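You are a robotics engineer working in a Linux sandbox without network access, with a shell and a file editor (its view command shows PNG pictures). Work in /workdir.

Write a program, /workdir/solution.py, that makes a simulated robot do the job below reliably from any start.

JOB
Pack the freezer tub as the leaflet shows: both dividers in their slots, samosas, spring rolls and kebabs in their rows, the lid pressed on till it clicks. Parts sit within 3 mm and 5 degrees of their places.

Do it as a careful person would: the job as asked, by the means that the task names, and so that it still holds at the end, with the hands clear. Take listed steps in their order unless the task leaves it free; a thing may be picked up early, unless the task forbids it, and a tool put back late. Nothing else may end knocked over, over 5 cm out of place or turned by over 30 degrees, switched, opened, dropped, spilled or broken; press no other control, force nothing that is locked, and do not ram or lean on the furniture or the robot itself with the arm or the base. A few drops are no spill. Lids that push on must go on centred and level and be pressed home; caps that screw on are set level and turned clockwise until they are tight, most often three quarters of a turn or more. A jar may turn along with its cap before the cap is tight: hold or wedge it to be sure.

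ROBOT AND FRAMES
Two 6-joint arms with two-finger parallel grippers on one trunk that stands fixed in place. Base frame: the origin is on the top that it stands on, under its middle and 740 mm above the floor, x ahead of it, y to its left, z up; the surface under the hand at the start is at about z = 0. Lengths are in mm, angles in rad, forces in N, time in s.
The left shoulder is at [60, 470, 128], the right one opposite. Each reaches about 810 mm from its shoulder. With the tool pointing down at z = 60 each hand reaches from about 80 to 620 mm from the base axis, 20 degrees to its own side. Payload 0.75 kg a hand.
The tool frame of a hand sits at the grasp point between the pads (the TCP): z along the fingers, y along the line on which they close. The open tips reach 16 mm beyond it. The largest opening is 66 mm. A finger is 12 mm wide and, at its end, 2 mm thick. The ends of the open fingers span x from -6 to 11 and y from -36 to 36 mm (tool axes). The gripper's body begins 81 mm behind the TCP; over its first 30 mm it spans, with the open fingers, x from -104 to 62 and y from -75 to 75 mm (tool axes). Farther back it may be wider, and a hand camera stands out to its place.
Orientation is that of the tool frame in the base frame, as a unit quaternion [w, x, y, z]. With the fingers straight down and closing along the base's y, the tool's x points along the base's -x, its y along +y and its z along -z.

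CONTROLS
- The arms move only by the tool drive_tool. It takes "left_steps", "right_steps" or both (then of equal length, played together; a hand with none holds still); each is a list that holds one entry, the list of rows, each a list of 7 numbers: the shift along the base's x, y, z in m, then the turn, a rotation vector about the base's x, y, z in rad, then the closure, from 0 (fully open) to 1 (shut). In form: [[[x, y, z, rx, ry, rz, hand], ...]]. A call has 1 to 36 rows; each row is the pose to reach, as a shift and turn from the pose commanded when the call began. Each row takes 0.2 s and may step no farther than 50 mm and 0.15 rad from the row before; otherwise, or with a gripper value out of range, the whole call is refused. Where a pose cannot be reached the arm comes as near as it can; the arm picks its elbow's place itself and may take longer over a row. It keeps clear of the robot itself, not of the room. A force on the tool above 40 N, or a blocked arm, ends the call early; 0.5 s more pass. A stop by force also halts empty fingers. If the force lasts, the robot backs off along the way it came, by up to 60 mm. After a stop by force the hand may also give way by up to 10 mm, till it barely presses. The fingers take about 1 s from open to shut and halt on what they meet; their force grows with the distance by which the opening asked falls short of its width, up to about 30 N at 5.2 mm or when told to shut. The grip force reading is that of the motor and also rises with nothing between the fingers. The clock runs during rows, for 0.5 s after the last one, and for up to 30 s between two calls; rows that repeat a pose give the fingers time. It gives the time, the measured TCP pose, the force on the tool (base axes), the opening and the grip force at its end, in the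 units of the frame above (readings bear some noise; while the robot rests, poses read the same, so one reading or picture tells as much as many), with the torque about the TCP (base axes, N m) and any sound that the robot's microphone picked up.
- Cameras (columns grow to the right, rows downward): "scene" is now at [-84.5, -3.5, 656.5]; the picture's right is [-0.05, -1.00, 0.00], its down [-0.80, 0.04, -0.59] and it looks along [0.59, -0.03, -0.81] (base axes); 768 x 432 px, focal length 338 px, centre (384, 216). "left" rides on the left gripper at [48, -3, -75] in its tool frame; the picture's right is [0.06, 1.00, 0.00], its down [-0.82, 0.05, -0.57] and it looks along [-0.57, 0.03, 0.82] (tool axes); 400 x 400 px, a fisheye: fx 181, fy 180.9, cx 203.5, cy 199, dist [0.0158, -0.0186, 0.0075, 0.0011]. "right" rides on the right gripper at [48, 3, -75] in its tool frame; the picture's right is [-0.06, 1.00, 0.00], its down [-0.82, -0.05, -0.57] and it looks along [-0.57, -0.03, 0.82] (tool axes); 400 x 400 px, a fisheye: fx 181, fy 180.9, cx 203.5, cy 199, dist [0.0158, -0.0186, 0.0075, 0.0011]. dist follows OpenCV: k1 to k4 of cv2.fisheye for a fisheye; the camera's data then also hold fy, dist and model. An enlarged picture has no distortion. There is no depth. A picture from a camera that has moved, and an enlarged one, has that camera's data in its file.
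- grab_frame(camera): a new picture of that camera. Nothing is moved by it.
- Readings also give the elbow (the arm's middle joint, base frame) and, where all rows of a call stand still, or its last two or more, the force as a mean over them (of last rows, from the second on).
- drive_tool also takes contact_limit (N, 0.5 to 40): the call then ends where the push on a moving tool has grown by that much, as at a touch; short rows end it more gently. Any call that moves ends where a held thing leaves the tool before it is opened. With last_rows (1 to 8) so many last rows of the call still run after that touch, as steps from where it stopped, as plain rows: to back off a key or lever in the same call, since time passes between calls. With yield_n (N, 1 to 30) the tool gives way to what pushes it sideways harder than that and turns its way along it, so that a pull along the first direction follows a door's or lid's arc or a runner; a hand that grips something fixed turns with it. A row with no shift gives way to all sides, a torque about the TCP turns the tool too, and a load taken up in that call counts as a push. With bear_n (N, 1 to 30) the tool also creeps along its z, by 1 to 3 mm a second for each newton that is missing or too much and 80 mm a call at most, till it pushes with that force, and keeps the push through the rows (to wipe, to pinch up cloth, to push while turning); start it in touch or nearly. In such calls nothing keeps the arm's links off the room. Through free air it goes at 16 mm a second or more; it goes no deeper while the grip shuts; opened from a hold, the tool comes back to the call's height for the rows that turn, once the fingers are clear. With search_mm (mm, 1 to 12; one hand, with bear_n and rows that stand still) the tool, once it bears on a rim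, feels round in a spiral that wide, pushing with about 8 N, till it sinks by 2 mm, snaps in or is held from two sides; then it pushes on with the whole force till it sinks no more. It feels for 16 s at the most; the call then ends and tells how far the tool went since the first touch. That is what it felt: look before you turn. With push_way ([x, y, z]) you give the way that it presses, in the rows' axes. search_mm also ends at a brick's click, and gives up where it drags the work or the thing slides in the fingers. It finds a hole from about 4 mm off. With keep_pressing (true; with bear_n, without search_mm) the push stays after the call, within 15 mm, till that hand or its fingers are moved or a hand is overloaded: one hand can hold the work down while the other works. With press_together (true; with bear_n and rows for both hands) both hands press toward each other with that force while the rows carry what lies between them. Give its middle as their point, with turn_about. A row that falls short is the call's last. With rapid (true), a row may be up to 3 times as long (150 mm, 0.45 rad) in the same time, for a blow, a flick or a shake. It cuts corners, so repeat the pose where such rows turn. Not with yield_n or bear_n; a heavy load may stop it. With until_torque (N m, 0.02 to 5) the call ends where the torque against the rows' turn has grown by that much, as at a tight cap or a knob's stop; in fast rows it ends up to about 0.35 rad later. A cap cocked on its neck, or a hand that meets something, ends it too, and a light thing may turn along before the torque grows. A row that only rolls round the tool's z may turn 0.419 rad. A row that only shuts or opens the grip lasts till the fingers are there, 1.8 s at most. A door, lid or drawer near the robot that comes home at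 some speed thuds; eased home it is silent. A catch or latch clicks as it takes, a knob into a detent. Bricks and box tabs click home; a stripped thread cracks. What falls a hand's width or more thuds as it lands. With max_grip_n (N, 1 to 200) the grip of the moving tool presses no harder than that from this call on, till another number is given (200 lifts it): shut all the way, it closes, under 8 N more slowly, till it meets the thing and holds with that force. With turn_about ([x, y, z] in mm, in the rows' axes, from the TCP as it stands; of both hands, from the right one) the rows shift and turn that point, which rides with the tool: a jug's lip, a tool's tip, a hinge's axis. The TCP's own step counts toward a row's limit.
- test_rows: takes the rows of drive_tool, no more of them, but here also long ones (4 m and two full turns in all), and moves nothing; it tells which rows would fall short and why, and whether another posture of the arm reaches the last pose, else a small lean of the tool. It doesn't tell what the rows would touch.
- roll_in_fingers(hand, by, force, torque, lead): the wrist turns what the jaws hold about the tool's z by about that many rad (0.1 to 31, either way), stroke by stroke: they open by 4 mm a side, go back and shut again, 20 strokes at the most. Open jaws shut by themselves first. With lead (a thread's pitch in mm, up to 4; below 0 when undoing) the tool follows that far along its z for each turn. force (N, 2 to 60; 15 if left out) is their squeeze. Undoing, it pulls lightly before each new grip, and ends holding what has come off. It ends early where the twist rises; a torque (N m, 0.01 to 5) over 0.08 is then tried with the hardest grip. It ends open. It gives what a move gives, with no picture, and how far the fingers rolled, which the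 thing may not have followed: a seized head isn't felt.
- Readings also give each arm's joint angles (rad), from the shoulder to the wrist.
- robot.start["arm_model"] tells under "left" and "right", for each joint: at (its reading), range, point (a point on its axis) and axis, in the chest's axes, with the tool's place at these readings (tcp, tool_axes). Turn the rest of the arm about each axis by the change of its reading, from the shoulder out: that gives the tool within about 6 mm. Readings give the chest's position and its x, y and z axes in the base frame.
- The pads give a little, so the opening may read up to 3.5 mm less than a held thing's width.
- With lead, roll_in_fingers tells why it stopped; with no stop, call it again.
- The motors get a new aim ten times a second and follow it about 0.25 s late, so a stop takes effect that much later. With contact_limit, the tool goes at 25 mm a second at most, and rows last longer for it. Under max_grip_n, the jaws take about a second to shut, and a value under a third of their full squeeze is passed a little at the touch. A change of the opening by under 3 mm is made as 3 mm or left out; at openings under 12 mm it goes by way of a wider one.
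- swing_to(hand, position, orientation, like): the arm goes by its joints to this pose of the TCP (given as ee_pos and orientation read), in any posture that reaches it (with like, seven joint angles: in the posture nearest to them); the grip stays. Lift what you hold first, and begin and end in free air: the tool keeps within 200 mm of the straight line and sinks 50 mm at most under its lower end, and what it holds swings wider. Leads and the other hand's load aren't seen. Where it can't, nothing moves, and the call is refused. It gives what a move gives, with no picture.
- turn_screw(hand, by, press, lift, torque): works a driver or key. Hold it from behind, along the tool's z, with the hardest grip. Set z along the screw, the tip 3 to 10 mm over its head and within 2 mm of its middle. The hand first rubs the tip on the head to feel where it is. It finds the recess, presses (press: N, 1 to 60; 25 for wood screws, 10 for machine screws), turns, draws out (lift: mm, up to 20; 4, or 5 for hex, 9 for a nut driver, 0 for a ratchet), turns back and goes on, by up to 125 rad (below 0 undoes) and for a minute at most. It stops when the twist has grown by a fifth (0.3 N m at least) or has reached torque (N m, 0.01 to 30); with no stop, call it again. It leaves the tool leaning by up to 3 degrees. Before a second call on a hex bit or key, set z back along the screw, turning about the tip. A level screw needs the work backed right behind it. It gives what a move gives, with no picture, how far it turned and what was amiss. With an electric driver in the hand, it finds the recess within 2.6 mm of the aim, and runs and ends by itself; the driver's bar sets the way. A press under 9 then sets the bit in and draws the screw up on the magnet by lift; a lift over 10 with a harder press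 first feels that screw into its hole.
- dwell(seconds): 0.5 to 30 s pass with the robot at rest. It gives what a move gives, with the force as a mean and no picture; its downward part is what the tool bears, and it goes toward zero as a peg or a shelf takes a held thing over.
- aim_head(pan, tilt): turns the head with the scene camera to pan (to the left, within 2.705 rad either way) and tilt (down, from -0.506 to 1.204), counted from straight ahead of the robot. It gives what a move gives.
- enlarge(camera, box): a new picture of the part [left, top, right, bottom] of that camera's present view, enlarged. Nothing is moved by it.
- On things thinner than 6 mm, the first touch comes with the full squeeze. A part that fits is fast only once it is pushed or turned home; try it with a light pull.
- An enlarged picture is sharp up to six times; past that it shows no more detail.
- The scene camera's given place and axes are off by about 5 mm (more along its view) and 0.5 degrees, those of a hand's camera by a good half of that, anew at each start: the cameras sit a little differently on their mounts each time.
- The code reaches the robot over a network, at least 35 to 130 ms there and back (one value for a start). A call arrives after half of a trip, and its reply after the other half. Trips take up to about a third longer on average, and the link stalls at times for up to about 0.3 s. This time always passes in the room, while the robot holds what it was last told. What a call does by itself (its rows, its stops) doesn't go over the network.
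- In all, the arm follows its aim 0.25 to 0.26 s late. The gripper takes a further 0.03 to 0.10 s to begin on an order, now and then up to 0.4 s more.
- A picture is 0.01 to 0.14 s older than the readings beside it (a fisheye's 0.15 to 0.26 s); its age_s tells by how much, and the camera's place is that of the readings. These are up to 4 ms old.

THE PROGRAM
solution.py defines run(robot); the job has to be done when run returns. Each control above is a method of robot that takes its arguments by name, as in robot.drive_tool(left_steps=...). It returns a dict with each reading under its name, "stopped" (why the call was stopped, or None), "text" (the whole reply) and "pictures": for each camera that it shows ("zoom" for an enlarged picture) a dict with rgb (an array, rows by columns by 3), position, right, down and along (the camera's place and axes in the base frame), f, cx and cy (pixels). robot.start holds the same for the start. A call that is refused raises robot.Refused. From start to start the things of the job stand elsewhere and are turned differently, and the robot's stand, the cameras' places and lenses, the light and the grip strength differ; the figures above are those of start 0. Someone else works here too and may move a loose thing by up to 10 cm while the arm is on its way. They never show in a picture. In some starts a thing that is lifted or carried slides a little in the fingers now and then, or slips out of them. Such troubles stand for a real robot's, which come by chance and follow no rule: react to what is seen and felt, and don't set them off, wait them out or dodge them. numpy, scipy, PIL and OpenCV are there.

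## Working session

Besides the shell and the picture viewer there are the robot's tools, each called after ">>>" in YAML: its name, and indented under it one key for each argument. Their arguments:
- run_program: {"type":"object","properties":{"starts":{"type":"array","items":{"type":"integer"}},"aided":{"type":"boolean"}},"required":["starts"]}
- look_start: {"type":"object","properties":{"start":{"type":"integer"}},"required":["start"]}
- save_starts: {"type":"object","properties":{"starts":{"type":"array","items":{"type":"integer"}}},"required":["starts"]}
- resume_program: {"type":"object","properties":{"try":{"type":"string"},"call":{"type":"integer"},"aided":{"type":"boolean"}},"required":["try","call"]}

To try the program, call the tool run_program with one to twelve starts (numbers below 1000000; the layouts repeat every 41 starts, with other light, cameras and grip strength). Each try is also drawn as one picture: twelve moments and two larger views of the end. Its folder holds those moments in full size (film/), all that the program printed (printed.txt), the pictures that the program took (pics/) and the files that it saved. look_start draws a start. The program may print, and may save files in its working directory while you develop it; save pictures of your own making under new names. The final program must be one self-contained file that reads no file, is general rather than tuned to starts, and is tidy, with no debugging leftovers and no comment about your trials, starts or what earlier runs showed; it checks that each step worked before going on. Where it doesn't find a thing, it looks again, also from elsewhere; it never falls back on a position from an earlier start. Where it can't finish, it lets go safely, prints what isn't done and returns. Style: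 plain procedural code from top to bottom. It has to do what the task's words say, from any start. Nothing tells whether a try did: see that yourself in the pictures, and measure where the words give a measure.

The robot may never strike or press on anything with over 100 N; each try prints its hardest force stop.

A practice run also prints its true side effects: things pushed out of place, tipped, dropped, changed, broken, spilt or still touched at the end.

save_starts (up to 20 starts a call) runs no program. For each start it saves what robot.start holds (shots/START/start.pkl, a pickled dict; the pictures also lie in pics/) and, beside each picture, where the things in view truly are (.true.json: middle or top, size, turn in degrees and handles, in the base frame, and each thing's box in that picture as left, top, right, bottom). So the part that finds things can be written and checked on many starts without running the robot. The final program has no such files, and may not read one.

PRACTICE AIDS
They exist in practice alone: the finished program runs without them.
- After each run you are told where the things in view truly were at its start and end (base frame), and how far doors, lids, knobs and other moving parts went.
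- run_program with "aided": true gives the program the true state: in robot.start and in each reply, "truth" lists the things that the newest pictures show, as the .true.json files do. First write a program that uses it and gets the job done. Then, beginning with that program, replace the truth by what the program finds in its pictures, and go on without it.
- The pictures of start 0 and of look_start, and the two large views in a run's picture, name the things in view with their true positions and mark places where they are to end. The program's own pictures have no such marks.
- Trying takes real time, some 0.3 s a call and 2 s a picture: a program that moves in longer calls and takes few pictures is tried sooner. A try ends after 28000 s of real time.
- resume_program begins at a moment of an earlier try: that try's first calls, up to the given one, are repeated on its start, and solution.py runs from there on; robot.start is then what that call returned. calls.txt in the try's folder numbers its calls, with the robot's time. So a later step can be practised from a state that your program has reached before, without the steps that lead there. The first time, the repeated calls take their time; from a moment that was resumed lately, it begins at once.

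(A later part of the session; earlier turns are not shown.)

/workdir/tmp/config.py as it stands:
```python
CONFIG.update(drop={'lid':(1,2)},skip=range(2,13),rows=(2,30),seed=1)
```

```bash
cd /workdir && ls && wc -l src/*.py && cat cfg.sh build.sh && cat src/j_run.py
```

```text
__pycache__
an.py
base0.py
build.sh
cfg.sh
cmp.py
dev.py
ed.py
mont.py
nt.sh
pics
runs
shots
solution.py
src
start0
t1.py
t10.py
t11.py
t12.py
t13.py
t14.py
t15.py
t16.py
t17.py
t18.py
t19.py
t2.py
t20.py
t21.py
t22.py
t23.py
t24.py
t25.py
t26.py
t27.py
t28.py
t29.py
t3.py
t30.py
t31.py
t32.py
t33.py
t34.py
t35.py
t36.py
t37.py
t38.py
t39.py
t4.py
t40.py
t41.py
t42.py
t43.py
t5.py
t6.py
t7.py
t8.py
t9.py
tap.py
tmp
x1.py
x2.py
x3.py
x4.py
x5.py
x6.py
x7.py
x8.py
x9.py
xa.py
  143 src/a_geom.py
  244 src/b_vision.py
  113 src/c_things.py
   61 src/collect.py
   69 src/d_arm.py
  179 src/e_motion.py
  107 src/f_setup.py
  191 src/g_world.py
  171 src/h_plan.py
  356 src/i_act.py
  100 src/j_run.py
 1734 total
#!/bin/sh
# cfg.sh "python dict items" : build the dev solution with this test configuration
cd /workdir && echo "CONFIG.update($1)" > tmp/config.py && ./build.sh cmp.py tap.py tmp/config.py
#!/bin/sh
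# build.sh [extra files]  -> solution.py
cd /workdir && cat src/[a-z]_*.py "$@" > solution.py && python -m py_compile solution.py


# ---------------------------------------------------------------- the job

FAR_SAMOSA, SHORT_OF_WALL = 2, 15.0
MOST_MOVES = 16


def holders(world):
    """For each place in the tub, the part that is at it or nearly so, or None, and how far off that is."""
    found = []
    for kind, place in PLACES:
        offsets = [(offset(kind, part["T"], world["tub"] @ place), part) for part in world["parts"] if part["kind"] == kind]
        miss, part = min(offsets, key=lambda pair: pair[0], default=(np.inf, None))
        found.append((part, miss) if miss < 10 else (None, np.inf))
    return found


def next_job(world, first_open):
    """The place to work on and the parts that may go there. What lies astray in the tub goes first."""
    held = [part for part, _ in holders(world)]
    loose = [part for part in world["parts"] if all(part is not other for other in held)]
    astray = max([part for part in loose if in_tub(world, part)], key=lambda part: part["T"][2, 3], default=None)
    if astray:
        return next(number for number, (kind, _) in enumerate(PLACES) if kind == astray["kind"] and not held[number]), [astray]
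    return first_open, [held[first_open]] if held[first_open] else [part for part in loose if part["kind"] == PLACES[first_open][0]]


def choose_slide(world, arms, part, goal, allowed):
    """Push a samosa that lies in line toward its place, first not quite and then by what was missing; else draw it back."""
    ahead, aside = apply(inv(goal), part["T"][:3, 3])[:2]
    last = part.get("last", {})
    if tilt_of(part["T"]) > rad(12) or abs(aside) > 12 or ahead < -25:
        return None
    if ahead < -1 and abs(aside) < allowed - 0.3 and abs(wrap(yaw_of(part["T"]) - yaw_of(goal), 2 * np.pi / 3)) < rad(12):
        arms, aim = ([last["arm"]], min(2.5, last["aim"] - ahead)) if "aim" in last else (arms, max(-3.0, ahead / 4))
        move = plan_slide(world, arms, part, goal @ flat_pose(aim, 0, 0), 1)
        return move and dict(move, aim=aim)
    return plan_slide(world, arms, part, goal @ flat_pose(1 - SHORT_OF_WALL, 0, 0), -1) if ahead > -9 else None


def choose_move(world, arms, parts, number, allowed):
    """The next move toward a place. The fingers have no room at the far samosa's, so that one is set down short and pushed."""
    kind, goal = PLACES[number][0], world["tub"] @ PLACES[number][1]
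    if number == FAR_SAMOSA:
        if len(parts) == 1 and (move := choose_slide(world, arms, parts[0], goal, allowed)):
            return move
        goal = goal @ flat_pose(-SHORT_OF_WALL, 0, 0)
    moves = [plan_move(world, arms, part, goal) for part in parts if tilt_of(part["T"]) < rad(8) or kind not in FOODS]
    moves += [plan_pickup(world, arms, part, goal) for part in parts if tilt_of(part["T"]) > rad(30) and kind == "divider"]
    move = min(filter(None, moves), key=lambda move: move["cost"], default=None)
    if kind in FOODS and (not move or move["cost"] > 13):
        for part in parts:
            relay = plan_relay(world, arms, part, goal)
            if relay and (not move or relay["onward"] + 2.5 < move["cost"]):
                return relay
    return move


def pack(robot, world, arms):
    """Fill the places in the leaflet's order, looking after each move. Returns the numbers of those that stay open."""
    tries, allowed = [0] * len(PLACES), [1.8] * len(PLACES)
    while not any(part["kind"] == "lid" and part.get("seated") for part in world["parts"]):
        survey(robot, world)
        keep(arms, world); report(world, tries)  #D
        misses = [miss for _, miss in holders(world)]
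        allowed = [max(limit, 2.4) if miss <= limit else limit for miss, limit in zip(misses, allowed)]
        todo = [number for number, miss in enumerate(misses) if miss > allowed[number] or number == len(PLACES) - 1]
        for part in world["parts"]:
            if part["kind"] != "lid" and len(todo) == 1:
                part["known"] = True
        number, parts = next_job(world, todo[0])
        if not any(part["share"] > SURE or part.get("known") for part in parts):
            look_around(robot, world, arms, PLACES[number][0])
            number, parts = next_job(world, todo[0])
        parts = [part for part in parts if part["share"] > SURE or part.get("known")] or parts
        tries[number] += 1
        if stop_here(number): return summary(world, tries)  #D
        if tries[number] > MOST_MOVES:
            summary(world, tries)  #D
            return todo
        move = choose_move(world, arms, parts, number, allowed[number])
        note_move(number, move)  #D
        if move:
            carry_out(robot, world, move)
        if misses[number] < np.inf:
            allowed[number] = min(2.9, allowed[number] + 0.15)
    lid = measure(world, tub_picture(robot, world["scene"], world["tub"]), "lid", world["tub"] @ PLACES[-1][1], 4)
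    summary(world, tries)  #D
    return [] if lid["share"] > 0.6 and offset("lid", lid["T"], world["tub"] @ PLACES[-1][1]) < 5 else [len(PLACES) - 1]


def run(robot):
    arms = [new_arm(robot, name) for name in SIDE]
    world = look_at_table(robot, 0.0, 1.0) or look_at_table(robot, -0.15, 0.9) or look_at_table(robot, 0.15, 1.05)
    if not world or not all(calibrate(robot, world, arm) for arm in arms):
        print("Nothing is done: the tub could not be made out.")
        return
    todo = pack(robot, world, arms)
    print("Not done: " + ", ".join(PLACES[number][0] for number in todo) if todo else "The tub is packed and closed.")
```

```bash
cd /workdir && cat src/a_geom.py src/b_vision.py
```

```text
"""Pack the freezer tub: two dividers, three rows of food, then the lid.

Poses are 4 x 4 matrices in the base frame, in mm. The arms' readings are too coarse for the job, so
the cameras and the arms are first calibrated on the tub, and each part is then measured by fitting its
outline to the pictures: before the grasp, in the hand and at its place.
"""
import itertools

import cv2
import numpy as np
from scipy.optimize import least_squares
from scipy.spatial import ConvexHull, cKDTree
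from scipy.spatial.transform import Rotation

inv = np.linalg.inv
norm = np.linalg.norm
rad = np.radians
UP = np.array([0.0, 0.0, 1.0])


# ---------------------------------------------------------------- poses

def pose(turn=np.eye(3), place=(0, 0, 0)):
    T = np.eye(4)
    T[:3, :3], T[:3, 3] = turn, place
    return T


def spin(vector):
    return Rotation.from_rotvec(vector).as_matrix()


def flat_pose(x, y, z, yaw=0.0):
    return pose(spin(UP * yaw), (x, y, z))


def small_pose(step):
    return pose(spin(step[3:6]), step[:3])


def nudged(T, step):
    """T shifted along the base's axes and turned about its own origin."""
    return pose(spin(step[3:6]) @ T[:3, :3], T[:3, 3] + step[:3])


def raised(T, height):
    return pose(T[:3, :3], T[:3, 3] + UP * height)


def backed(tool, distance):
    return tool @ flat_pose(0, 0, -distance)


def difference(A, B):
    """The step that nudges B to A."""
    return np.r_[A[:3, 3] - B[:3, 3], Rotation.from_matrix(A[:3, :3] @ B[:3, :3].T).as_rotvec()]


def apply(T, points):
    return np.asarray(points, float) @ T[:3, :3].T + T[:3, 3]


def yaw_of(T):
    return np.arctan2(T[1, 0] - T[0, 1], T[0, 0] + T[1, 1])


def tilt_of(T):
    return np.arccos(min(1.0, abs(T[2, 2])))


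def right_way_up(T):
    return T if T[2, 2] > 0 else T @ np.diag([1, -1, -1, 1])


def unit(vectors):
    return vectors / (norm(vectors, axis=-1, keepdims=True) + 1e-12)


def wrap(angle, period=2 * np.pi):
    return (angle + period / 2) % period - period / 2


def pointing_down(yaw=0.0, lean=(0.0, 0.0)):
    """Tool axes with the fingers down, turned by yaw and then leant about the base's x and y."""
    return spin([lean[0], lean[1], 0]) @ spin(UP * yaw) @ np.diag([-1.0, 1.0, -1.0])


# ---------------------------------------------------------------- the arms' geometry

SIDE = {"left": 1, "right": -1}
SHOULDER = {"left": np.array([60.0, 470.0, 128.0]), "right": np.array([60.0, -470.0, 128.0])}
UPPER_ARM, FOREARM, HAND = np.array([60.0, 0.0, 300.0]), 300.0, 199.7
JOINT_LOW = np.array([-3.05, -1.81, 0.04, -3.05, -1.83, -3.05])
JOINT_HIGH = np.array([3.05, 1.22, 3.10, 3.05, 2.19, 3.05])


def about_y(angle):
    c, s = np.cos(angle), np.sin(angle)
    return np.array([[c, 0, s], [0, 1, 0], [-s, 0, c]])


def about_z(angle):
    c, s = np.cos(angle), np.sin(angle)
    return np.array([[c, -s, 0], [s, c, 0], [0, 0, 1]])


def chain(arm, q):
    """The tool's pose at these joint angles, and a point and the direction of each joint's axis."""
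    waist = about_z(q[0])
    upper = waist @ about_y(q[1])
    fore = upper @ about_y(q[2])
    rolled = fore @ about_z(q[3])
    tool = rolled @ about_y(q[4]) @ about_z(q[5])
    elbow = SHOULDER[arm] + upper @ UPPER_ARM
    wrist = elbow + fore[:, 2] * FOREARM
    points = np.array([SHOULDER[arm], SHOULDER[arm], elbow, wrist, wrist, wrist])
    axes = np.array([UP, waist[:, 1], waist[:, 1], fore[:, 2], rolled[:, 1], tool[:, 2]])
    return pose(tool, wrist + tool[:, 2] * HAND), points, axes


def forward(arm, q):
    return chain(arm, q)[0]


def jacobian(arm, q):
    T, points, axes = chain(arm, q)
    return np.c_[np.cross(axes, T[:3, 3] - points), axes].T


def backward(arm, T):
    """Joint angles for a tool pose, with the elbow up; NaN where it is out of reach."""
    wrist = T[:3, 3] - T[:3, 2] * HAND - SHOULDER[arm]
    span, upper = norm(wrist), norm(UPPER_ARM)
    if not 100 < span < upper + FOREARM - 1:
        return np.full(6, np.nan)
    waist = np.arctan2(wrist[1], wrist[0])
    slope = np.arctan2(np.hypot(wrist[0], wrist[1]), wrist[2])
    rise = np.arccos((upper ** 2 + span ** 2 - FOREARM ** 2) / (2 * upper * span))
    drop = np.arccos((FOREARM ** 2 + span ** 2 - upper ** 2) / (2 * FOREARM * span))
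    shoulder = slope - rise - np.arctan2(UPPER_ARM[0], UPPER_ARM[2])
    rest = (about_z(waist) @ about_y(slope + drop)).T @ T[:3, :3]
    return np.array([waist, shoulder, slope + drop - shoulder, np.arctan2(rest[1, 2], rest[0, 2]),
                     np.arccos(np.clip(rest[2, 2], -1, 1)), np.arctan2(rest[2, 1], -rest[2, 0])])


# ---------------------------------------------------------------- pictures

WOOD = np.array([0.21, 0.33])


def project(picture, points):
    """Pixels of points that are given in the camera's frame."""
    flat, depth = points[..., :2], points[..., 2:]
    if picture.get("model") == "fisheye":
        radius = norm(flat, axis=-1, keepdims=True) + 1e-9
        angle = np.arctan2(radius, depth)
        flat = flat / radius * angle * np.polyval([*picture["dist"][::-1], 1], angle ** 2)
    else:
        flat = flat / np.maximum(depth, 1e-3)
    return flat * [picture["f"], picture.get("fy", picture["f"])] + [picture["cx"], picture["cy"]]


def pixels_of(picture, points):
    return project(picture, apply(inv(picture["eye"]), points))


def in_view(picture, pixels, rim=3):
    height, width = picture["rgb"].shape[:2]
    inside = (pixels > rim).all(-1) & (pixels < [width - rim, height - rim]).all(-1)
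    if picture.get("model") == "fisheye":
        inside &= norm(pixels - [picture["cx"], picture["cy"]], axis=-1) < 0.485 * width - rim
    return inside


def sample(image, pixels):
    return cv2.remap(image, pixels.astype(np.float32), None, cv2.INTER_LINEAR, borderMode=cv2.BORDER_REPLICATE)


def colours(rgb, blur):
    """Redness, yellowness and brightness on a log scale: the first two hardly change in a shadow."""
    log = np.log(cv2.GaussianBlur(rgb.astype(np.float32), (0, 0), blur) + 4)
    return log[..., 0] - log[..., 1], log[..., 1] - log[..., 2], log[..., 1]


def colour_cast(rgb):
    """The colour that this camera gives the wooden table."""
    red, yellow, light = colours(rgb, 1.5)
    hues = np.c_[red.ravel(), yellow.ravel()][(light.ravel() > 4.2) & (rgb.max(2).ravel() < 250)]
    wood = WOOD
    for width in (0.2, 0.12, 0.08):
        close = hues[norm(hues - wood, axis=1) < width]
        wood = np.median(close, 0) if len(close) else wood
    return wood


def ramp(values, zero, one):
    return np.clip((values - zero) / (one - zero), 0, 1)


def cue(picture, name):
    """An image that is high on the named material and low around it."""
    if name not in picture:
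        red, yellow, light = colours(picture["rgb"], 0.7 if name in ("bright", "dark") else 1.0)
        red, yellow = red - picture["cast"][0], yellow - picture["cast"][1]
        warm = ramp(red + yellow, -0.35, -0.08) * ramp(light, 2.9, 3.4)
        if name == "pastry":
            image = warm * ramp(yellow - 2 * red, 0.01, 0.11) * ramp(yellow, 0.75, 0.55)
        elif name == "meat":
            image = warm * ramp(red - 0.25 * yellow, 0.02, 0.11) * ramp(yellow, -0.25, -0.1)
            size = int(2.5 * picture["f"] / picture["range"]) * 2 + 1
            image = cv2.morphologyEx(image.astype(np.float32), cv2.MORPH_CLOSE,
                                     cv2.getStructuringElement(cv2.MORPH_ELLIPSE, (size, size)))
        elif name == "teal":
            image = ramp(yellow - red, -0.03, 0.3) * ramp(red, -0.18, -0.28)
        elif name == "mat":
            image = ramp(red + yellow, -0.15, -0.55)
        else:
            image = np.exp(light) / cv2.GaussianBlur(np.exp(light), (0, 0), 10) * (2.5 if name == "bright" else -2.5)
        picture[name] = image.astype(np.float32)
    return picture[name]


def top_view(picture, name, height, corner, size, scale):
    """The cue as it would lie on a level plane; rows run along x and columns along y, from corner on."""
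    rows, columns = np.mgrid[:size[0], :size[1]]
    points = np.dstack([corner[0] + rows * scale, corner[1] + columns * scale, np.full(size, height)])
    pixels = pixels_of(picture, points)
    return np.where(in_view(picture, pixels, 0), sample(cue(picture, name), pixels), np.float32(np.nan))


# ---------------------------------------------------------------- outlines and fitting them

def box_points(x, y, z):
    return np.array(list(itertools.product(x, y, z)), float)


def block(points):
    """A convex body as its planes: a point lies inside where all of them give less than zero."""
    return np.unique(ConvexHull(points).equations.round(5), axis=0)


def box(x, y, z):
    return np.c_[np.vstack([-np.eye(3), np.eye(3)]), [x[0], y[0], z[0], -x[1], -y[1], -z[1]]]


def surface(points, step=2.0):
    """Points spread evenly over a convex body."""
    spots = []
    for corners in points[ConvexHull(points).simplices]:
        count = int(norm(corners - np.roll(corners, 1, 0), axis=1).max() / step * 1.5) + 1
        first, second = np.triu_indices(count + 1)
        spots.append(np.c_[first, second - first, count - second] / count @ corners)
    spots = np.vstack(spots)
    return spots[np.unique((spots / step).round(), axis=0, return_index=True)[1]]


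def moved_blocks(T, blocks):
    back = inv(T)
    return [planes @ back for planes in blocks]


def hidden(origin, points, blocks, margin):
    """Which points a block hides from the origin."""
    covered = np.zeros(len(points), bool)
    for planes in blocks:
        start = planes[:, :3] @ origin + planes[:, 3] - margin
        slope = (points - origin) @ planes[:, :3].T + 1e-9
        cut = -start / slope
        covered |= np.where(slope < 0, cut, 0).max(1).clip(0) < np.where(slope > 0, cut, 1).min(1).clip(None, 1)
    return covered


def line(start, end, step):
    """Points along an edge, each with the edge's direction. Seen from above, the thing lies on its left."""
    start, end = np.array(start, float), np.array(end, float)
    shares = np.linspace(0, 1, max(2, int(norm(end - start) / step) + 1))[:, None]
    return np.c_[start + shares * (end - start), np.tile(unit(end - start), (len(shares), 1))]


def rectangle(half_x, half_y, z, corner, step):
    turns = np.array([[1, 0, 0], [0, 1, 0], [-1, 0, 0], [0, -1, 0], [1, 0, 0]])
    half = np.array([half_x, half_y, 0])
    return np.vstack([line(out * half - along * (half - corner) + UP * z, out * half + along * (half - corner) + UP * z, step)
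                      for out, along in zip(turns, turns[1:])])


def silhouette(points, M, count=60, least=0):
    """Points and directions along the outline of a convex body that lies at M in the camera's frame."""
    seen = apply(M, points)
    way = unit(unit(seen).mean(0))
    if (seen @ way).min() < 1:
        way = -M[:3, 2]
    across = unit(np.cross(way, [0.6, 0.8, 0]))
    flat = seen @ np.c_[np.cross(way, across), across] / np.maximum(seen @ way, 1)[:, None]
    ring = cv2.convexHull((flat * 1000).astype(np.float32), returnPoints=False).ravel()
    ring = np.r_[ring, ring[0]]
    length = np.r_[0, np.cumsum(norm(np.diff(flat[ring], axis=0), axis=1))]
    marks = (np.arange(count) + 0.5) / count * length[-1]
    marks = np.r_[marks, (length[:-1] + np.outer((np.arange(least) + 1) / (least + 1), np.diff(length))).ravel()]
    side = np.searchsorted(length, marks) - 1
    along = points[ring[side + 1]] - points[ring[side]]
    share = (marks - length[side]) / (length[side + 1] - length[side] + 1e-12)
    return np.c_[points[ring[side]] + share[:, None] * along, unit(along)]


def find_edges(picture, name, edges, M, reach):
    """For the edge points in sight: where the cue drops most within reach (mm) of them, and by how much."""
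    points = apply(M, edges[:, :3])
    at = project(picture, points)
    keep = in_view(picture, at) & (points[:, 2] > 0)
    keep[keep] = ~hidden(picture["eye"][:3, 3], apply(picture["eye"], points[keep]), picture["blocks"], 1.0 + reach / 3)
    edges, points, at = edges[keep], points[keep], at[keep]
    if not len(edges):
        return np.zeros((0, 9))
    out = unit(project(picture, points + 0.1 * edges[:, 3:] @ M[:3, :3].T) - at) @ [[0, 1], [-1, 0]]
    scale = picture["f"] / norm(points, axis=1)
    width = np.maximum(reach * scale, 2.0)
    steps = np.linspace(-1, 1, 41)
    spots = at[:, None] + (width[:, None] * steps)[..., None] * out[:, None]
    gap = (np.maximum(1.2, width / 8)[:, None] * out)[:, None]
    drop = sample(cue(picture, name), spots - gap) - sample(cue(picture, name), spots + gap)
    best = (drop * (1 - 0.3 * steps ** 2)).argmax(1)
    rows = np.arange(len(best))
    strength = drop[rows, best] * (np.abs(steps[best]) < 1) * in_view(picture, spots[rows, best], 0)
    return np.c_[edges[:, :3], spots[rows, best], out, np.maximum(0.5, 0.3 * scale), strength]


def align(views, placed, x, reaches):
    """Refine the unknowns x, each about 1 at most, so that outlines lie on the edges in pictures.

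    A view is a picture and an outline; placed(x) gives each outline's pose in its camera's frame.
    Returns the unknowns and the share of the outlines that was found.
    """
    for reach in reaches:
        found = [np.vstack([find_edges(picture, name, edges, M, reach) for name, edges in outline(M)])
                 for (picture, outline), M in zip(views, placed(x))]

        def misses(values):
            return np.concatenate([((project(picture, apply(M, f[:, :3])) - f[:, 3:5]) * f[:, 5:7]).sum(1) / f[:, 7]
                                   for (picture, _), M, f in zip(views, placed(values), found)])

        trust = ramp(np.vstack(found)[:, 8], 0.08, 0.3)
        start, miss = x, misses(x)
        slopes = np.array([misses(x + 1e-3 * step) - miss for step in np.eye(len(x))]).T / 1e-3
        spread = max(1.0, reach / 1.5)
        for width in (3, 2, 1.5, 1.5):
            left = (miss + slopes @ (x - start)) / spread
            weights = 0.3 * trust / (1 + (left / width) ** 2) / spread ** 2
            x = np.linalg.solve(slopes.T @ (slopes * weights[:, None]) + np.eye(len(x)),
                                slopes.T @ (weights * (slopes @ start - miss)))
    good = (trust > 0.5) & (np.abs(misses(x)) < 3)
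    return x, good.sum() / max(len(good), 20)


def locate(pictures, outline, T, spread, reaches):
    """A thing's pose, from a guess T that is off by about spread (shifts and turns, base axes)."""
    eyes = [inv(picture["eye"]) for picture in pictures]
    x, share = align([(picture, outline) for picture in pictures],
                     lambda x: [eye @ nudged(T, x * spread) for eye in eyes], np.zeros(6), reaches)
    return nudged(T, x * spread), share


def candidates(picture, name, points, height, yaws, count, hollow=False):
    """The likeliest level poses of a body at this height: where its outline has the cue inside and not around it."""
    scale, corner, size = 2.5, np.array([-20.0, -800.0]), (280, 640)
    level = height + points[:, 2].mean()
    view = top_view(picture, name, level, corner, size, scale)
    middle = corner + scale * np.argwhere(np.isfinite(view)).mean(0)
    view = np.nan_to_num(view, nan=np.nanpercentile(view, 30))
    eye, scores, gap = picture["eye"][:3, 3], [], 1 + int(np.ptp(points[:, :2], axis=0).min() / 100)
    for yaw in yaws:
        rays = apply(flat_pose(*middle, height, yaw), points) - eye
        shadow = ((eye + rays * (level - eye[2]) / rays[:, 2:])[:, :2] - middle) / scale
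        half = np.abs(shadow).max(0).astype(int) + 2 * gap + 4
        inside = np.zeros(2 * half + 1, np.float32)
        ring = cv2.convexHull(((shadow + half)[:, ::-1] * 8).round().astype(np.int32))
        cv2.fillConvexPoly(inside, ring, 1, shift=3)
        if hollow:
            inside -= cv2.erode(inside, np.ones((7, 7)))
        around = cv2.dilate(inside, np.ones((4 * gap + 5,) * 2)) - cv2.dilate(inside, np.ones((2 * gap + 1,) * 2))
        scores.append(cv2.filter2D(view, -1, inside / inside.sum() - around / around.sum(), borderType=cv2.BORDER_REPLICATE))
    best, turn, poses = np.max(scores, 0), np.argmax(scores, 0), []
    while len(poses) < count and (best.max() > 0.3 or not poses):
        row, column = np.unravel_index(best.argmax(), size)
        poses.append(flat_pose(*corner + scale * np.array([row, column]), height, yaws[turn[row, column]]))
        cv2.circle(best, (int(column), int(row)), 9, -1, -1)
    return poses
```

```bash
cd /workdir && cat src/c_things.py src/d_arm.py src/e_motion.py
```

```text
# ---------------------------------------------------------------- the parts
# The tub's frame has its origin under its middle, x toward the far wall and y toward the samosas.
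# A food's and a divider's frame has its origin in the middle of it; the lid's lies under its middle.

MAT_X, MAT_Y, MAT_TOP = 170.0, 430.0, 12.0
TUB_X, TUB_Y, TUB_TOP, TUB_WALL, TUB_FLOOR = 113.2, 135.2, 42.0, 2.8, 4.0
SLOTS = (49.0, -56.0)
RIBS = [(x, 61, 121) for x in (-36, 36)] + [(x, *y) for x in (-54, 0, 54) for y in ((-43.5, 36.5), (-123, -67))]
LID_X, LID_Y, SKIRT = 117.3, 139.3, 11.8
LEAFLET_WIDTH, LEAFLET_LEAN, LEAFLET_FOOT = 420.0, 0.423, 208.0


def rounded(outline, height, power, inset):
    """A convex body with this outline at half its height, which draws in toward the top and the bottom."""
    angles = np.linspace(-np.pi / 2, np.pi / 2, 9)
    bend = lambda values: np.sign(values) * np.abs(values) ** (2 / power)
    return np.vstack([np.c_[outline * (1 - np.array(inset) * (1 - bend(np.cos(angle)))),
                            np.full(len(outline), height / 2 * bend(np.sin(angle)))] for angle in angles])


def rounded_polygon(corners, radius):
    angles = np.arange(24) * np.pi / 12
    ways = np.c_[np.cos(angles + 0.13), np.sin(angles + 0.13)]
    return np.array(corners)[(ways @ np.array(corners).T).argmax(1)] + radius * ways


def slab(half_x, half_y, radius, layers):
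    """A box with round corners, built of layers that are each given by their height and inset."""
    corners = list(itertools.product((radius - half_x, half_x - radius), (radius - half_y, half_y - radius)))
    return np.vstack([np.c_[rounded_polygon(corners, radius - inset), np.full(24, z)] for z, inset in layers])


MAT = slab(MAT_X, MAT_Y, 5, [(0, 4), (1.2, 1.4), (4, 0), (8, 0), (10.8, 1.2), (12, 4)])
TUB = slab(TUB_X, TUB_Y, 4, [(0, 3.9), (1.2, 1.2), (4, 0), (TUB_TOP, 0)])
TUB_RIM = rectangle(TUB_X, TUB_Y, TUB_TOP, 8, 4)
KNOB = slab(8, 34, 2.5, [(SKIRT, 0), (26.5, 0), (28.3, 0.7), (29, 2.4)])

SHAPES = {
    "divider": box_points((-109.5, 109.5), (-1.5, 1.5), (-18, 18)),
    "samosa": rounded(rounded_polygon([29.7 * about_z(k * 2 * np.pi / 3)[:2, 0] for k in range(3)], 3.95), 21, 1.75, 0.49),
    "spring roll": rounded(rounded_polygon(list(itertools.product((-33.8, 33.8), (-8.1, 8.1))), 5.35), 22.6, 2.45, (0.08, 0.88)),
    "kebab": rounded(rounded_polygon([(0, 0)], 20.65), 18, 2.75, 0.37),
    "lid": box_points((-LID_X, LID_X), (-LID_Y, LID_Y), (0, SKIRT)),
}
SURFACES = {kind: surface(KNOB if kind == "lid" else points) for kind, points in SHAPES.items()}
MATERIAL = {"divider": "teal", "samosa": "pastry", "spring roll": "pastry", "kebab": "meat", "lid": "teal"}
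SYMMETRY = {"divider": 2, "samosa": 3, "spring roll": 2, "kebab": 24, "lid": 2}
FOODS = ("samosa", "spring roll", "kebab")

PLACES = ([("divider", flat_pose(0, y, TUB_FLOOR + 18)) for y in SLOTS]
          + [("samosa", flat_pose(x + 0.3, 91, TUB_FLOOR + 10.5)) for x in (72, 0, -72)]
          + [("spring roll", flat_pose(x, -3.5, TUB_FLOOR + 11.5, np.pi / 2)) for x in (81, 27, -27, -81)]
          + [("kebab", flat_pose(x, -94.8, TUB_FLOOR + 9)) for x in (81, 27, -27, -81)]
          + [("lid", flat_pose(0, 0, TUB_TOP - 7.6))])

TUB_WALLS = ([box(sorted((side * TUB_X, side * (TUB_X - TUB_WALL))), (-TUB_Y, TUB_Y), (0, TUB_TOP)) for side in (1, -1)]
             + [box((-TUB_X, TUB_X), sorted((side * TUB_Y, side * (TUB_Y - TUB_WALL))), (0, TUB_TOP)) for side in (1, -1)])
TUB_RAILS = [box(x, (y - 5, y + 5), (0, 38)) for x in ((-TUB_X, -103), (103, TUB_X)) for y in SLOTS]
TUB_BOTTOM = ([box((-TUB_X, TUB_X), (-TUB_Y, TUB_Y), (0, TUB_FLOOR))]
              + [box((x - 1.5, x + 1.5), y, (0, TUB_FLOOR + 4)) for x, *y in RIBS])
RACK = [box((-84, 84), (-35, 35), (0, 20))] + [box((x - 9, x + 9), (y - 5, y + 5), (0, 33)) for x in (-67, 67) for y in (-20, 20)]
MAT_SLABS = [box((-MAT_X + inset, MAT_X - inset), (-MAT_Y + inset, MAT_Y - inset), (0, top)) for inset, top in ((0, 9.5), (1.5, MAT_TOP))]
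LEAFLET = [box((0, 60), (-LEAFLET_WIDTH / 2, LEAFLET_WIDTH / 2), (0, 300))]
TABLE_AND_ROBOT = ([box((-1000, 1000), (-1500, 1500), (-50, 0)), box((-40, 50), (-45, 45), (0, 700))]
                   + [box((x - half, x + half), (y - half, y + half), (0, top))
                      for x, y, _ in SHOULDER.values() for half, top in ((90, 20), (55, 190))])
SOLIDS = {"divider": [box((-109.5, 109.5), (-1.5, 1.5), (-18, 18))],
          "lid": [box((-LID_X, LID_X), (-LID_Y, LID_Y), (0, SKIRT)), box((-8, 8), (-34, 34), (0, 29))]}


def outline_of(kind):
    counts = {"divider": (100, 5), "lid": (240, 0)}.get(kind, (60, 0))
    bodies = [(SHAPES[kind], *counts)] + [(KNOB, 40, 0)] * (kind == "lid")
    return lambda M: [(MATERIAL[kind], silhouette(points, M, count, least)) for points, count, least in bodies]


def mat_outline(M):
    return [("mat", silhouette(MAT, M, 240))]


def tub_outline(M):
    return [("bright", silhouette(TUB, M, 240))]


def rim_outline(M):
    return [("bright", TUB_RIM)]


# ---------------------------------------------------------------- the hand, in its tool frame

TIP, TIP_MIDDLE = 15.8, 3.5
MOUNT = {name: pose(Rotation.from_matrix([[0.0585 * side, -0.8162, -0.5748], [0.9983, 0.0483 * side, 0.033 * side],
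                                          [0.0009 * side, -0.5757, 0.8177]]).as_matrix(), (47.7, -2.3 * side, -75.6))
         for name, side in SIDE.items()}
PALM = block(box_points((-104, 20), (-75, 75), (-200, -66)))


def finger_points(opening, side, length=75.0):
    """One finger: a wedge that widens from its tip upward."""
    return np.vstack([box_points((-1.4 - 0.362 * h, 8.5 + 0.2 * h),
                                 side * (opening / 2 + np.array([0.1 * h, 1.6 + 0.44 * h])), (TIP - h,)) for h in (0, length)])


FINGER = block(finger_points(0, 1))
FINGER_EDGES = np.linspace(*finger_points(0, 1).reshape(2, 4, 3), 51).reshape(-1, 3)
BODY = np.vstack([rectangle(87, 75, z, 0, 8)[:, :3] - [17, 0, 0] for z in (-72, -110, -150)])
RAIL = np.vstack([rectangle(43, 75, z, 0, 8)[:, :3] + [7, 0, 0] for z in (-80, -110)])


def hand_blocks(opening):
    return [PALM] + [block(finger_points(opening, side)) for side in (1, -1)]


# ---------------------------------------------------------------- what an arm's readings mean
# An arm is a dict. Its "errors" are the offsets of its joints, of the hand on the wrist and of its base.

ERROR_SPREAD = np.array([0.025] * 6 + [4, 4, 4, 0.02, 0.02, 0.02] + [6, 6, 2])


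def true_pose(arm, q, errors=None):
    errors = arm["errors"] if errors is None else errors
    return pose(place=errors[12:]) @ forward(arm["name"], q + errors[:6]) @ small_pose(errors[6:12])


def joints_for(arm, T):
    errors = arm["errors"]
    return backward(arm["name"], pose(place=-errors[12:]) @ T @ inv(small_pose(errors[6:12]))) - errors[:6]


def fit_mount(arm, pictures):
    """Where the hand's camera sits, from pictures of the fingers at different openings."""
    spread = np.array([3, 3, 3, 0.004, 0.004, 0.004])
    nominal = MOUNT[arm["name"]]
    pictures = [dict(picture, eye=nominal, blocks=[]) for picture in pictures for side in (1, -1)]
    places = [pose(np.diag([1.0, side, 1.0]), (0, side * picture["opening"] / 2, 0))
              for picture, side in zip(pictures, itertools.cycle((1, -1)))]

    def outline(M):
        edges = silhouette(finger_points(0, 1, 45), M)
        return [("dark", edges[edges[:, 2] > TIP - 38])]

    x, _ = align([(picture, outline) for picture in pictures], lambda x: [inv(nudged(nominal, x * spread)) @ T for T in places],
                 np.zeros(6), (8, 6, 4, 2, 1, 0.5))
    return nudged(nominal, x * spread)


def aimed(picture, marks):
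    """The camera's pose, turned so that the landmarks' outlines lie best on the picture's edges."""
    turns = Rotation.from_rotvec(rad(list(itertools.product(np.arange(-8, 8.1, 1), repeat=3)))).as_matrix()
    score = np.zeros(len(turns))
    for outline, T in marks:
        M = inv(picture["eye"]) @ T
        (name, edges), = outline(M)
        edges = edges[~hidden(picture["eye"][:3, 3], apply(T, edges[:, :3]), picture["blocks"], 4)][::3]
        rays = unit(apply(M, edges[:, :3]))
        out = unit(np.cross(rays, edges[:, 3:] @ M[:3, :3].T))
        soft = cv2.GaussianBlur(cue(picture, name), (0, 0), 1.5)
        inner, outer = (project(picture, (rays + shift * out) @ turns) for shift in (-0.02, 0.02))
        score += ((sample(soft, inner) - sample(soft, outer)).clip(0, 0.8) * in_view(picture, outer)).sum(1)
    return picture["eye"] @ pose(turns[score.argmax()])


def fit_errors(arm, pictures, marks):
    """The arm's errors, from pictures of landmarks taken at known joint angles, and the share of them found."""
    def eyes(x):
        return [true_pose(arm, picture["q"], x * ERROR_SPREAD) @ arm["mount"] for picture in pictures]

    def misses(x):
        return np.concatenate([x] + [difference(eye, seen) * [0.3, 0.3, 0.3, 100, 100, 100] for eye, seen in zip(eyes(x), sighted)])

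    sighted, spread = [], np.array([8, 8, 8, 0.02, 0.02, 0.02])
    for picture in pictures:
        eye = aimed(picture, marks)
        x, _ = align([(picture, outline) for outline, _ in marks],
                     lambda x: [inv(nudged(eye, x * spread)) @ T for _, T in marks], np.zeros(6), (10, 8, 6, 4, 3))
        sighted.append(nudged(eye, x * spread))
    x = least_squares(misses, np.zeros(len(ERROR_SPREAD)), loss="soft_l1", max_nfev=30).x
    x, share = align([(picture, outline) for picture in pictures for outline, _ in marks],
                     lambda x: [inv(eye) @ T for eye in eyes(x) for _, T in marks], x, (6, 4, 3, 2, 1.5))
    return x * ERROR_SPREAD, share


# ---------------------------------------------------------------- moving an arm
# The joints are soft and stick: one moves only while its command leads it by a certain angle.
# So each row carries that lead, and what is still missing after a move is learnt as a "trim".

FULL_OPENING = 66.0


def take_reading(arm, reply):
    name = arm["name"]
    w, x, y, z = reply[name + "_orientation"]
    read = pose(Rotation.from_quat([x, y, z, w]).as_matrix(), reply[name + "_ee_pos"])
    q = np.array(reply[name + "_joint angles"])[[0, 1, 3, 4, 5, 6]] * joint_signs(name)
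    arm["q"] = q + np.linalg.lstsq(jacobian(name, q), difference(read, forward(name, q)), rcond=1e-5)[0]
    arm["tool"] = true_pose(arm, arm["q"])
    arm["opening"] = reply[name + "_gripper_width"]
    arm["force"] = np.array(reply[name + "_force"])


def joint_signs(name):
    return np.array([-SIDE[name], 1, 1, -SIDE[name], 1, -SIDE[name]])


def lead(q, ways):
    """How far the command must lie from joints that are to move these ways (1 or -1), or to rest (0)."""
    reach = (UPPER_ARM @ about_y(q[1])[0] + FOREARM * np.sin(q[1] + q[2])) / 500
    sag = np.array([0, -2.5 - 15 * reach, -8, 0, 0, 0])
    friction = np.array([2.4, 6 + 6 * reach, 7, 2, 2.8, 1.5])
    return (sag + ways * friction) / 1000


def swing(robot, arm, T):
    """Go to a pose in free air, in the usual posture; the command is known exactly after it."""
    q = joints_for(arm, T)
    arm["command"] = forward(arm["name"], q + lead(q, 0))
    x, y, z, w = Rotation.from_matrix(arm["command"][:3, :3]).as_quat()
    like = np.insert(q * joint_signs(arm["name"]), 2, 0)
    reply = robot.swing_to(hand=arm["name"], position=arm["command"][:3, 3].tolist(), orientation=[w, x, y, z], like=like.tolist())
    take_reading(arm, reply)
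    arm["stopped"] = reply["stopped"]


def send(robot, arm, commands, **options):
    """Play commanded poses as rows, in as many calls as it takes. False if the robot stopped or fell short."""
    rows = []
    for command in commands:
        last = rows[-1] if rows else arm["command"]
        step = difference(command, last)
        parts = int(max(norm(step[:3]) / 45, norm(step[3:]) / 0.14)) + 1
        rows += [nudged(last, step * (part + 1) / parts) for part in range(parts)]
    for first in range(0, len(rows), 20):
        batch = rows[first:first + 20]
        steps = [[*(difference(command, arm["command"]) * [1e-3, 1e-3, 1e-3, 1, 1, 1]).tolist(), float(arm["closure"])]
                 for command in batch]
        reply = robot.drive_tool(**{arm["name"] + "_steps": [steps]}, **options)
        take_reading(arm, reply)
        arm["command"], arm["reply"] = batch[-1], reply
        arm["heard"] += reply.get("heard") or ""
        if reply["stopped"]:
            arm["command"], arm["stopped"] = forward(arm["name"], arm["q"]), reply["stopped"]
        if reply["stopped"] or "out of reach" in reply["text"]:
            note("   SHORT", [v for k, v in reply.items() if "reach" in k])  #D
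            return False
    return True


def follow(robot, arm, path, **options):
    """Lead the joints through a list of angles and rest on the last. An arm that was stopped stays so till that is cleared."""
    if arm["stopped"] or not np.isfinite(path).all():
        return False
    last, joints, aims = arm["q"], np.arange(6), []
    for q in path:
        ways = np.sign(q - last).astype(int) * (np.abs(q - last) > 3e-4)
        aims.append(q + lead(q, ways) + arm["trim"][ways, joints])
        last = q
    jog = np.array([0, 0.004, 0, 0, 0, 0]) * (ways[1] == 0)
    aims += [aims[-1] + jog, aims[-1] - jog, last + lead(last, 0)]
    done = send(robot, arm, [forward(arm["name"], aim) for aim in aims], **options)
    if done and np.abs(last - arm["q"]).max() < 0.015:
        arm["trim"][ways, joints] += 0.5 * (last - arm["q"]).clip(-0.005, 0.005) * (ways != 0)
        arm["trim"] = arm["trim"].clip(-0.008, 0.008)
    return done


def straight(arm, T, step=12.0, start=None):
    """Joint angles along the straight line to T; the last steps are short."""
    start = arm["tool"] if start is None else start
    way = difference(T, start)
    count = int(max(norm(way[:3]) / step, norm(way[3:]) / 0.08)) + 1
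    shares = np.r_[np.arange(1, count), count - 0.4, count] / count
    return [joints_for(arm, nudged(start, way * share)) for share in shares]


def within_reach(arm, T, span=575):
    """T, drawn toward the shoulder as far as the arm's length demands."""
    wrist = T[:3, 3] - T[:3, 2] * HAND - SHOULDER[arm["name"]] - arm["errors"][12:]
    allowed = np.sqrt(span ** 2 - wrist[2] ** 2) / norm(wrist[:2])
    return nudged(T, np.r_[wrist[:2] * min(0, allowed - 1), 0, 0, 0, 0])


def across(arm, start, end):
    """Joint angles along the straight line between two poses; the tool turns the way that its joints allow."""
    first, last = joints_for(arm, start), joints_for(arm, end)
    if not np.isfinite(last - first).all():
        return [last - first]
    count = int(max(np.abs(last - first) / [0.08, 0.08, 0.1, 0.12, 0.12, 0.12])) + 2
    path = []
    for share in np.arange(1, count + 1) / count:
        T = true_pose(arm, first + share * (last - first))
        path.append(joints_for(arm, within_reach(arm, pose(T[:3, :3], (start + share * (end - start))[:3, 3]), 592)))
    return path


def travel(robot, arm, T, height=110):
    start, end = (within_reach(arm, raised(P, max(0, height - P[2, 3])), 592) for P in (arm["tool"], T))
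    path = straight(arm, start, 25) + across(arm, start, end)
    return follow(robot, arm, path + (straight(arm, T, 20, end) if end[2, 3] > T[2, 3] else []))


def settle(robot, arm, T, close=0.5, level=1.0, tries=5):
    """Bring the tool to T: to within close (mm) sideways and level in height. The wrist makes the finest moves."""
    for _ in range(tries):
        miss = difference(T, arm["tool"])
        if norm(miss[:2]) < close and abs(miss[2]) < level and abs(miss[5]) < 0.005 and norm(miss[3:5]) < 0.015:
            return True
        slopes = jacobian(arm["name"], arm["q"] + arm["errors"][:6])
        step = np.r_[0, 0, 0, np.linalg.solve(slopes[[0, 1, 5], 3:], miss[[0, 1, 5]])]
        left = miss - slopes @ step
        if abs(left[2]) > level or norm(left[3:5]) > 0.012:
            step = joints_for(arm, T) - arm["q"]
        if not follow(robot, arm, [arm["q"] + step * (np.abs(step) > 8e-4)]):
            break
    return norm(difference(T, arm["tool"])[:3]) < 2 * max(close, level)


def wriggle(robot, arm, tool, top, bottom, radius, turns):
    """Sink from one height above a pose to another, while the wrist leads the tool round in circles and twists it."""
    path = []
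    for share in np.arange(1, 8 * turns + 1) / (8 * turns):
        q, angle = joints_for(arm, raised(tool, top + share * (bottom - top))), 2 * np.pi * turns * share
        circle = radius * min(1, turns * share) * np.array([np.cos(angle), np.sin(angle), 0.004 * np.sin(0.6 * angle)])
        path.append(q + np.r_[0, 0, 0, np.linalg.solve(jacobian(arm["name"], q)[[0, 1, 5], 3:], circle)])
    return follow(robot, arm, path + [joints_for(arm, raised(tool, bottom))])


def holding(arm):
    asked = FULL_OPENING * (1 - arm["closure"])
    return arm["opening"] > (asked + 4 if asked else 0.8)


def set_opening(robot, arm, opening, force=200, rows=1):
    arm["closure"], arm["stopped"] = 1 - opening / FULL_OPENING, None
    send(robot, arm, [arm["command"]] * rows, max_grip_n=force)


# ---------------------------------------------------------------- taking pictures

def hand_picture(robot, arm, box=None):
    reply = robot.enlarge(camera=arm["name"], box=box) if box else robot.grab_frame(camera=arm["name"])
    return dict(next(iter(reply["pictures"].values())), eye=arm["tool"] @ arm["mount"], cast=arm["cast"], range=110,
                q=arm["q"], opening=arm["opening"], blocks=moved_blocks(arm["tool"], hand_blocks(arm["opening"])))


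def box_around(picture, points, least=0):
    """The part of a camera's view that shows these points."""
    pixels = pixels_of(picture, points)
    middle, half = (pixels.max(0) + pixels.min(0)) / 2, np.maximum(np.ptp(pixels, axis=0), least) / 2
    size = np.array(picture["rgb"].shape[1::-1])
    return [int(value) for value in np.r_[(middle - half).clip(0, size - 30), (middle + half).clip(30, size)]]


def close_up(robot, arm, points):
    return hand_picture(robot, arm, box_around(dict(arm["lens"], eye=arm["tool"] @ arm["mount"]), points))


def scene_picture(robot, scene, points):
    zoom = robot.enlarge(camera="scene", box=box_around(scene, points))["pictures"]["zoom"]
    return dict(zoom, eye=scene["eye"], cast=scene["cast"], range=750, blocks=[])
```

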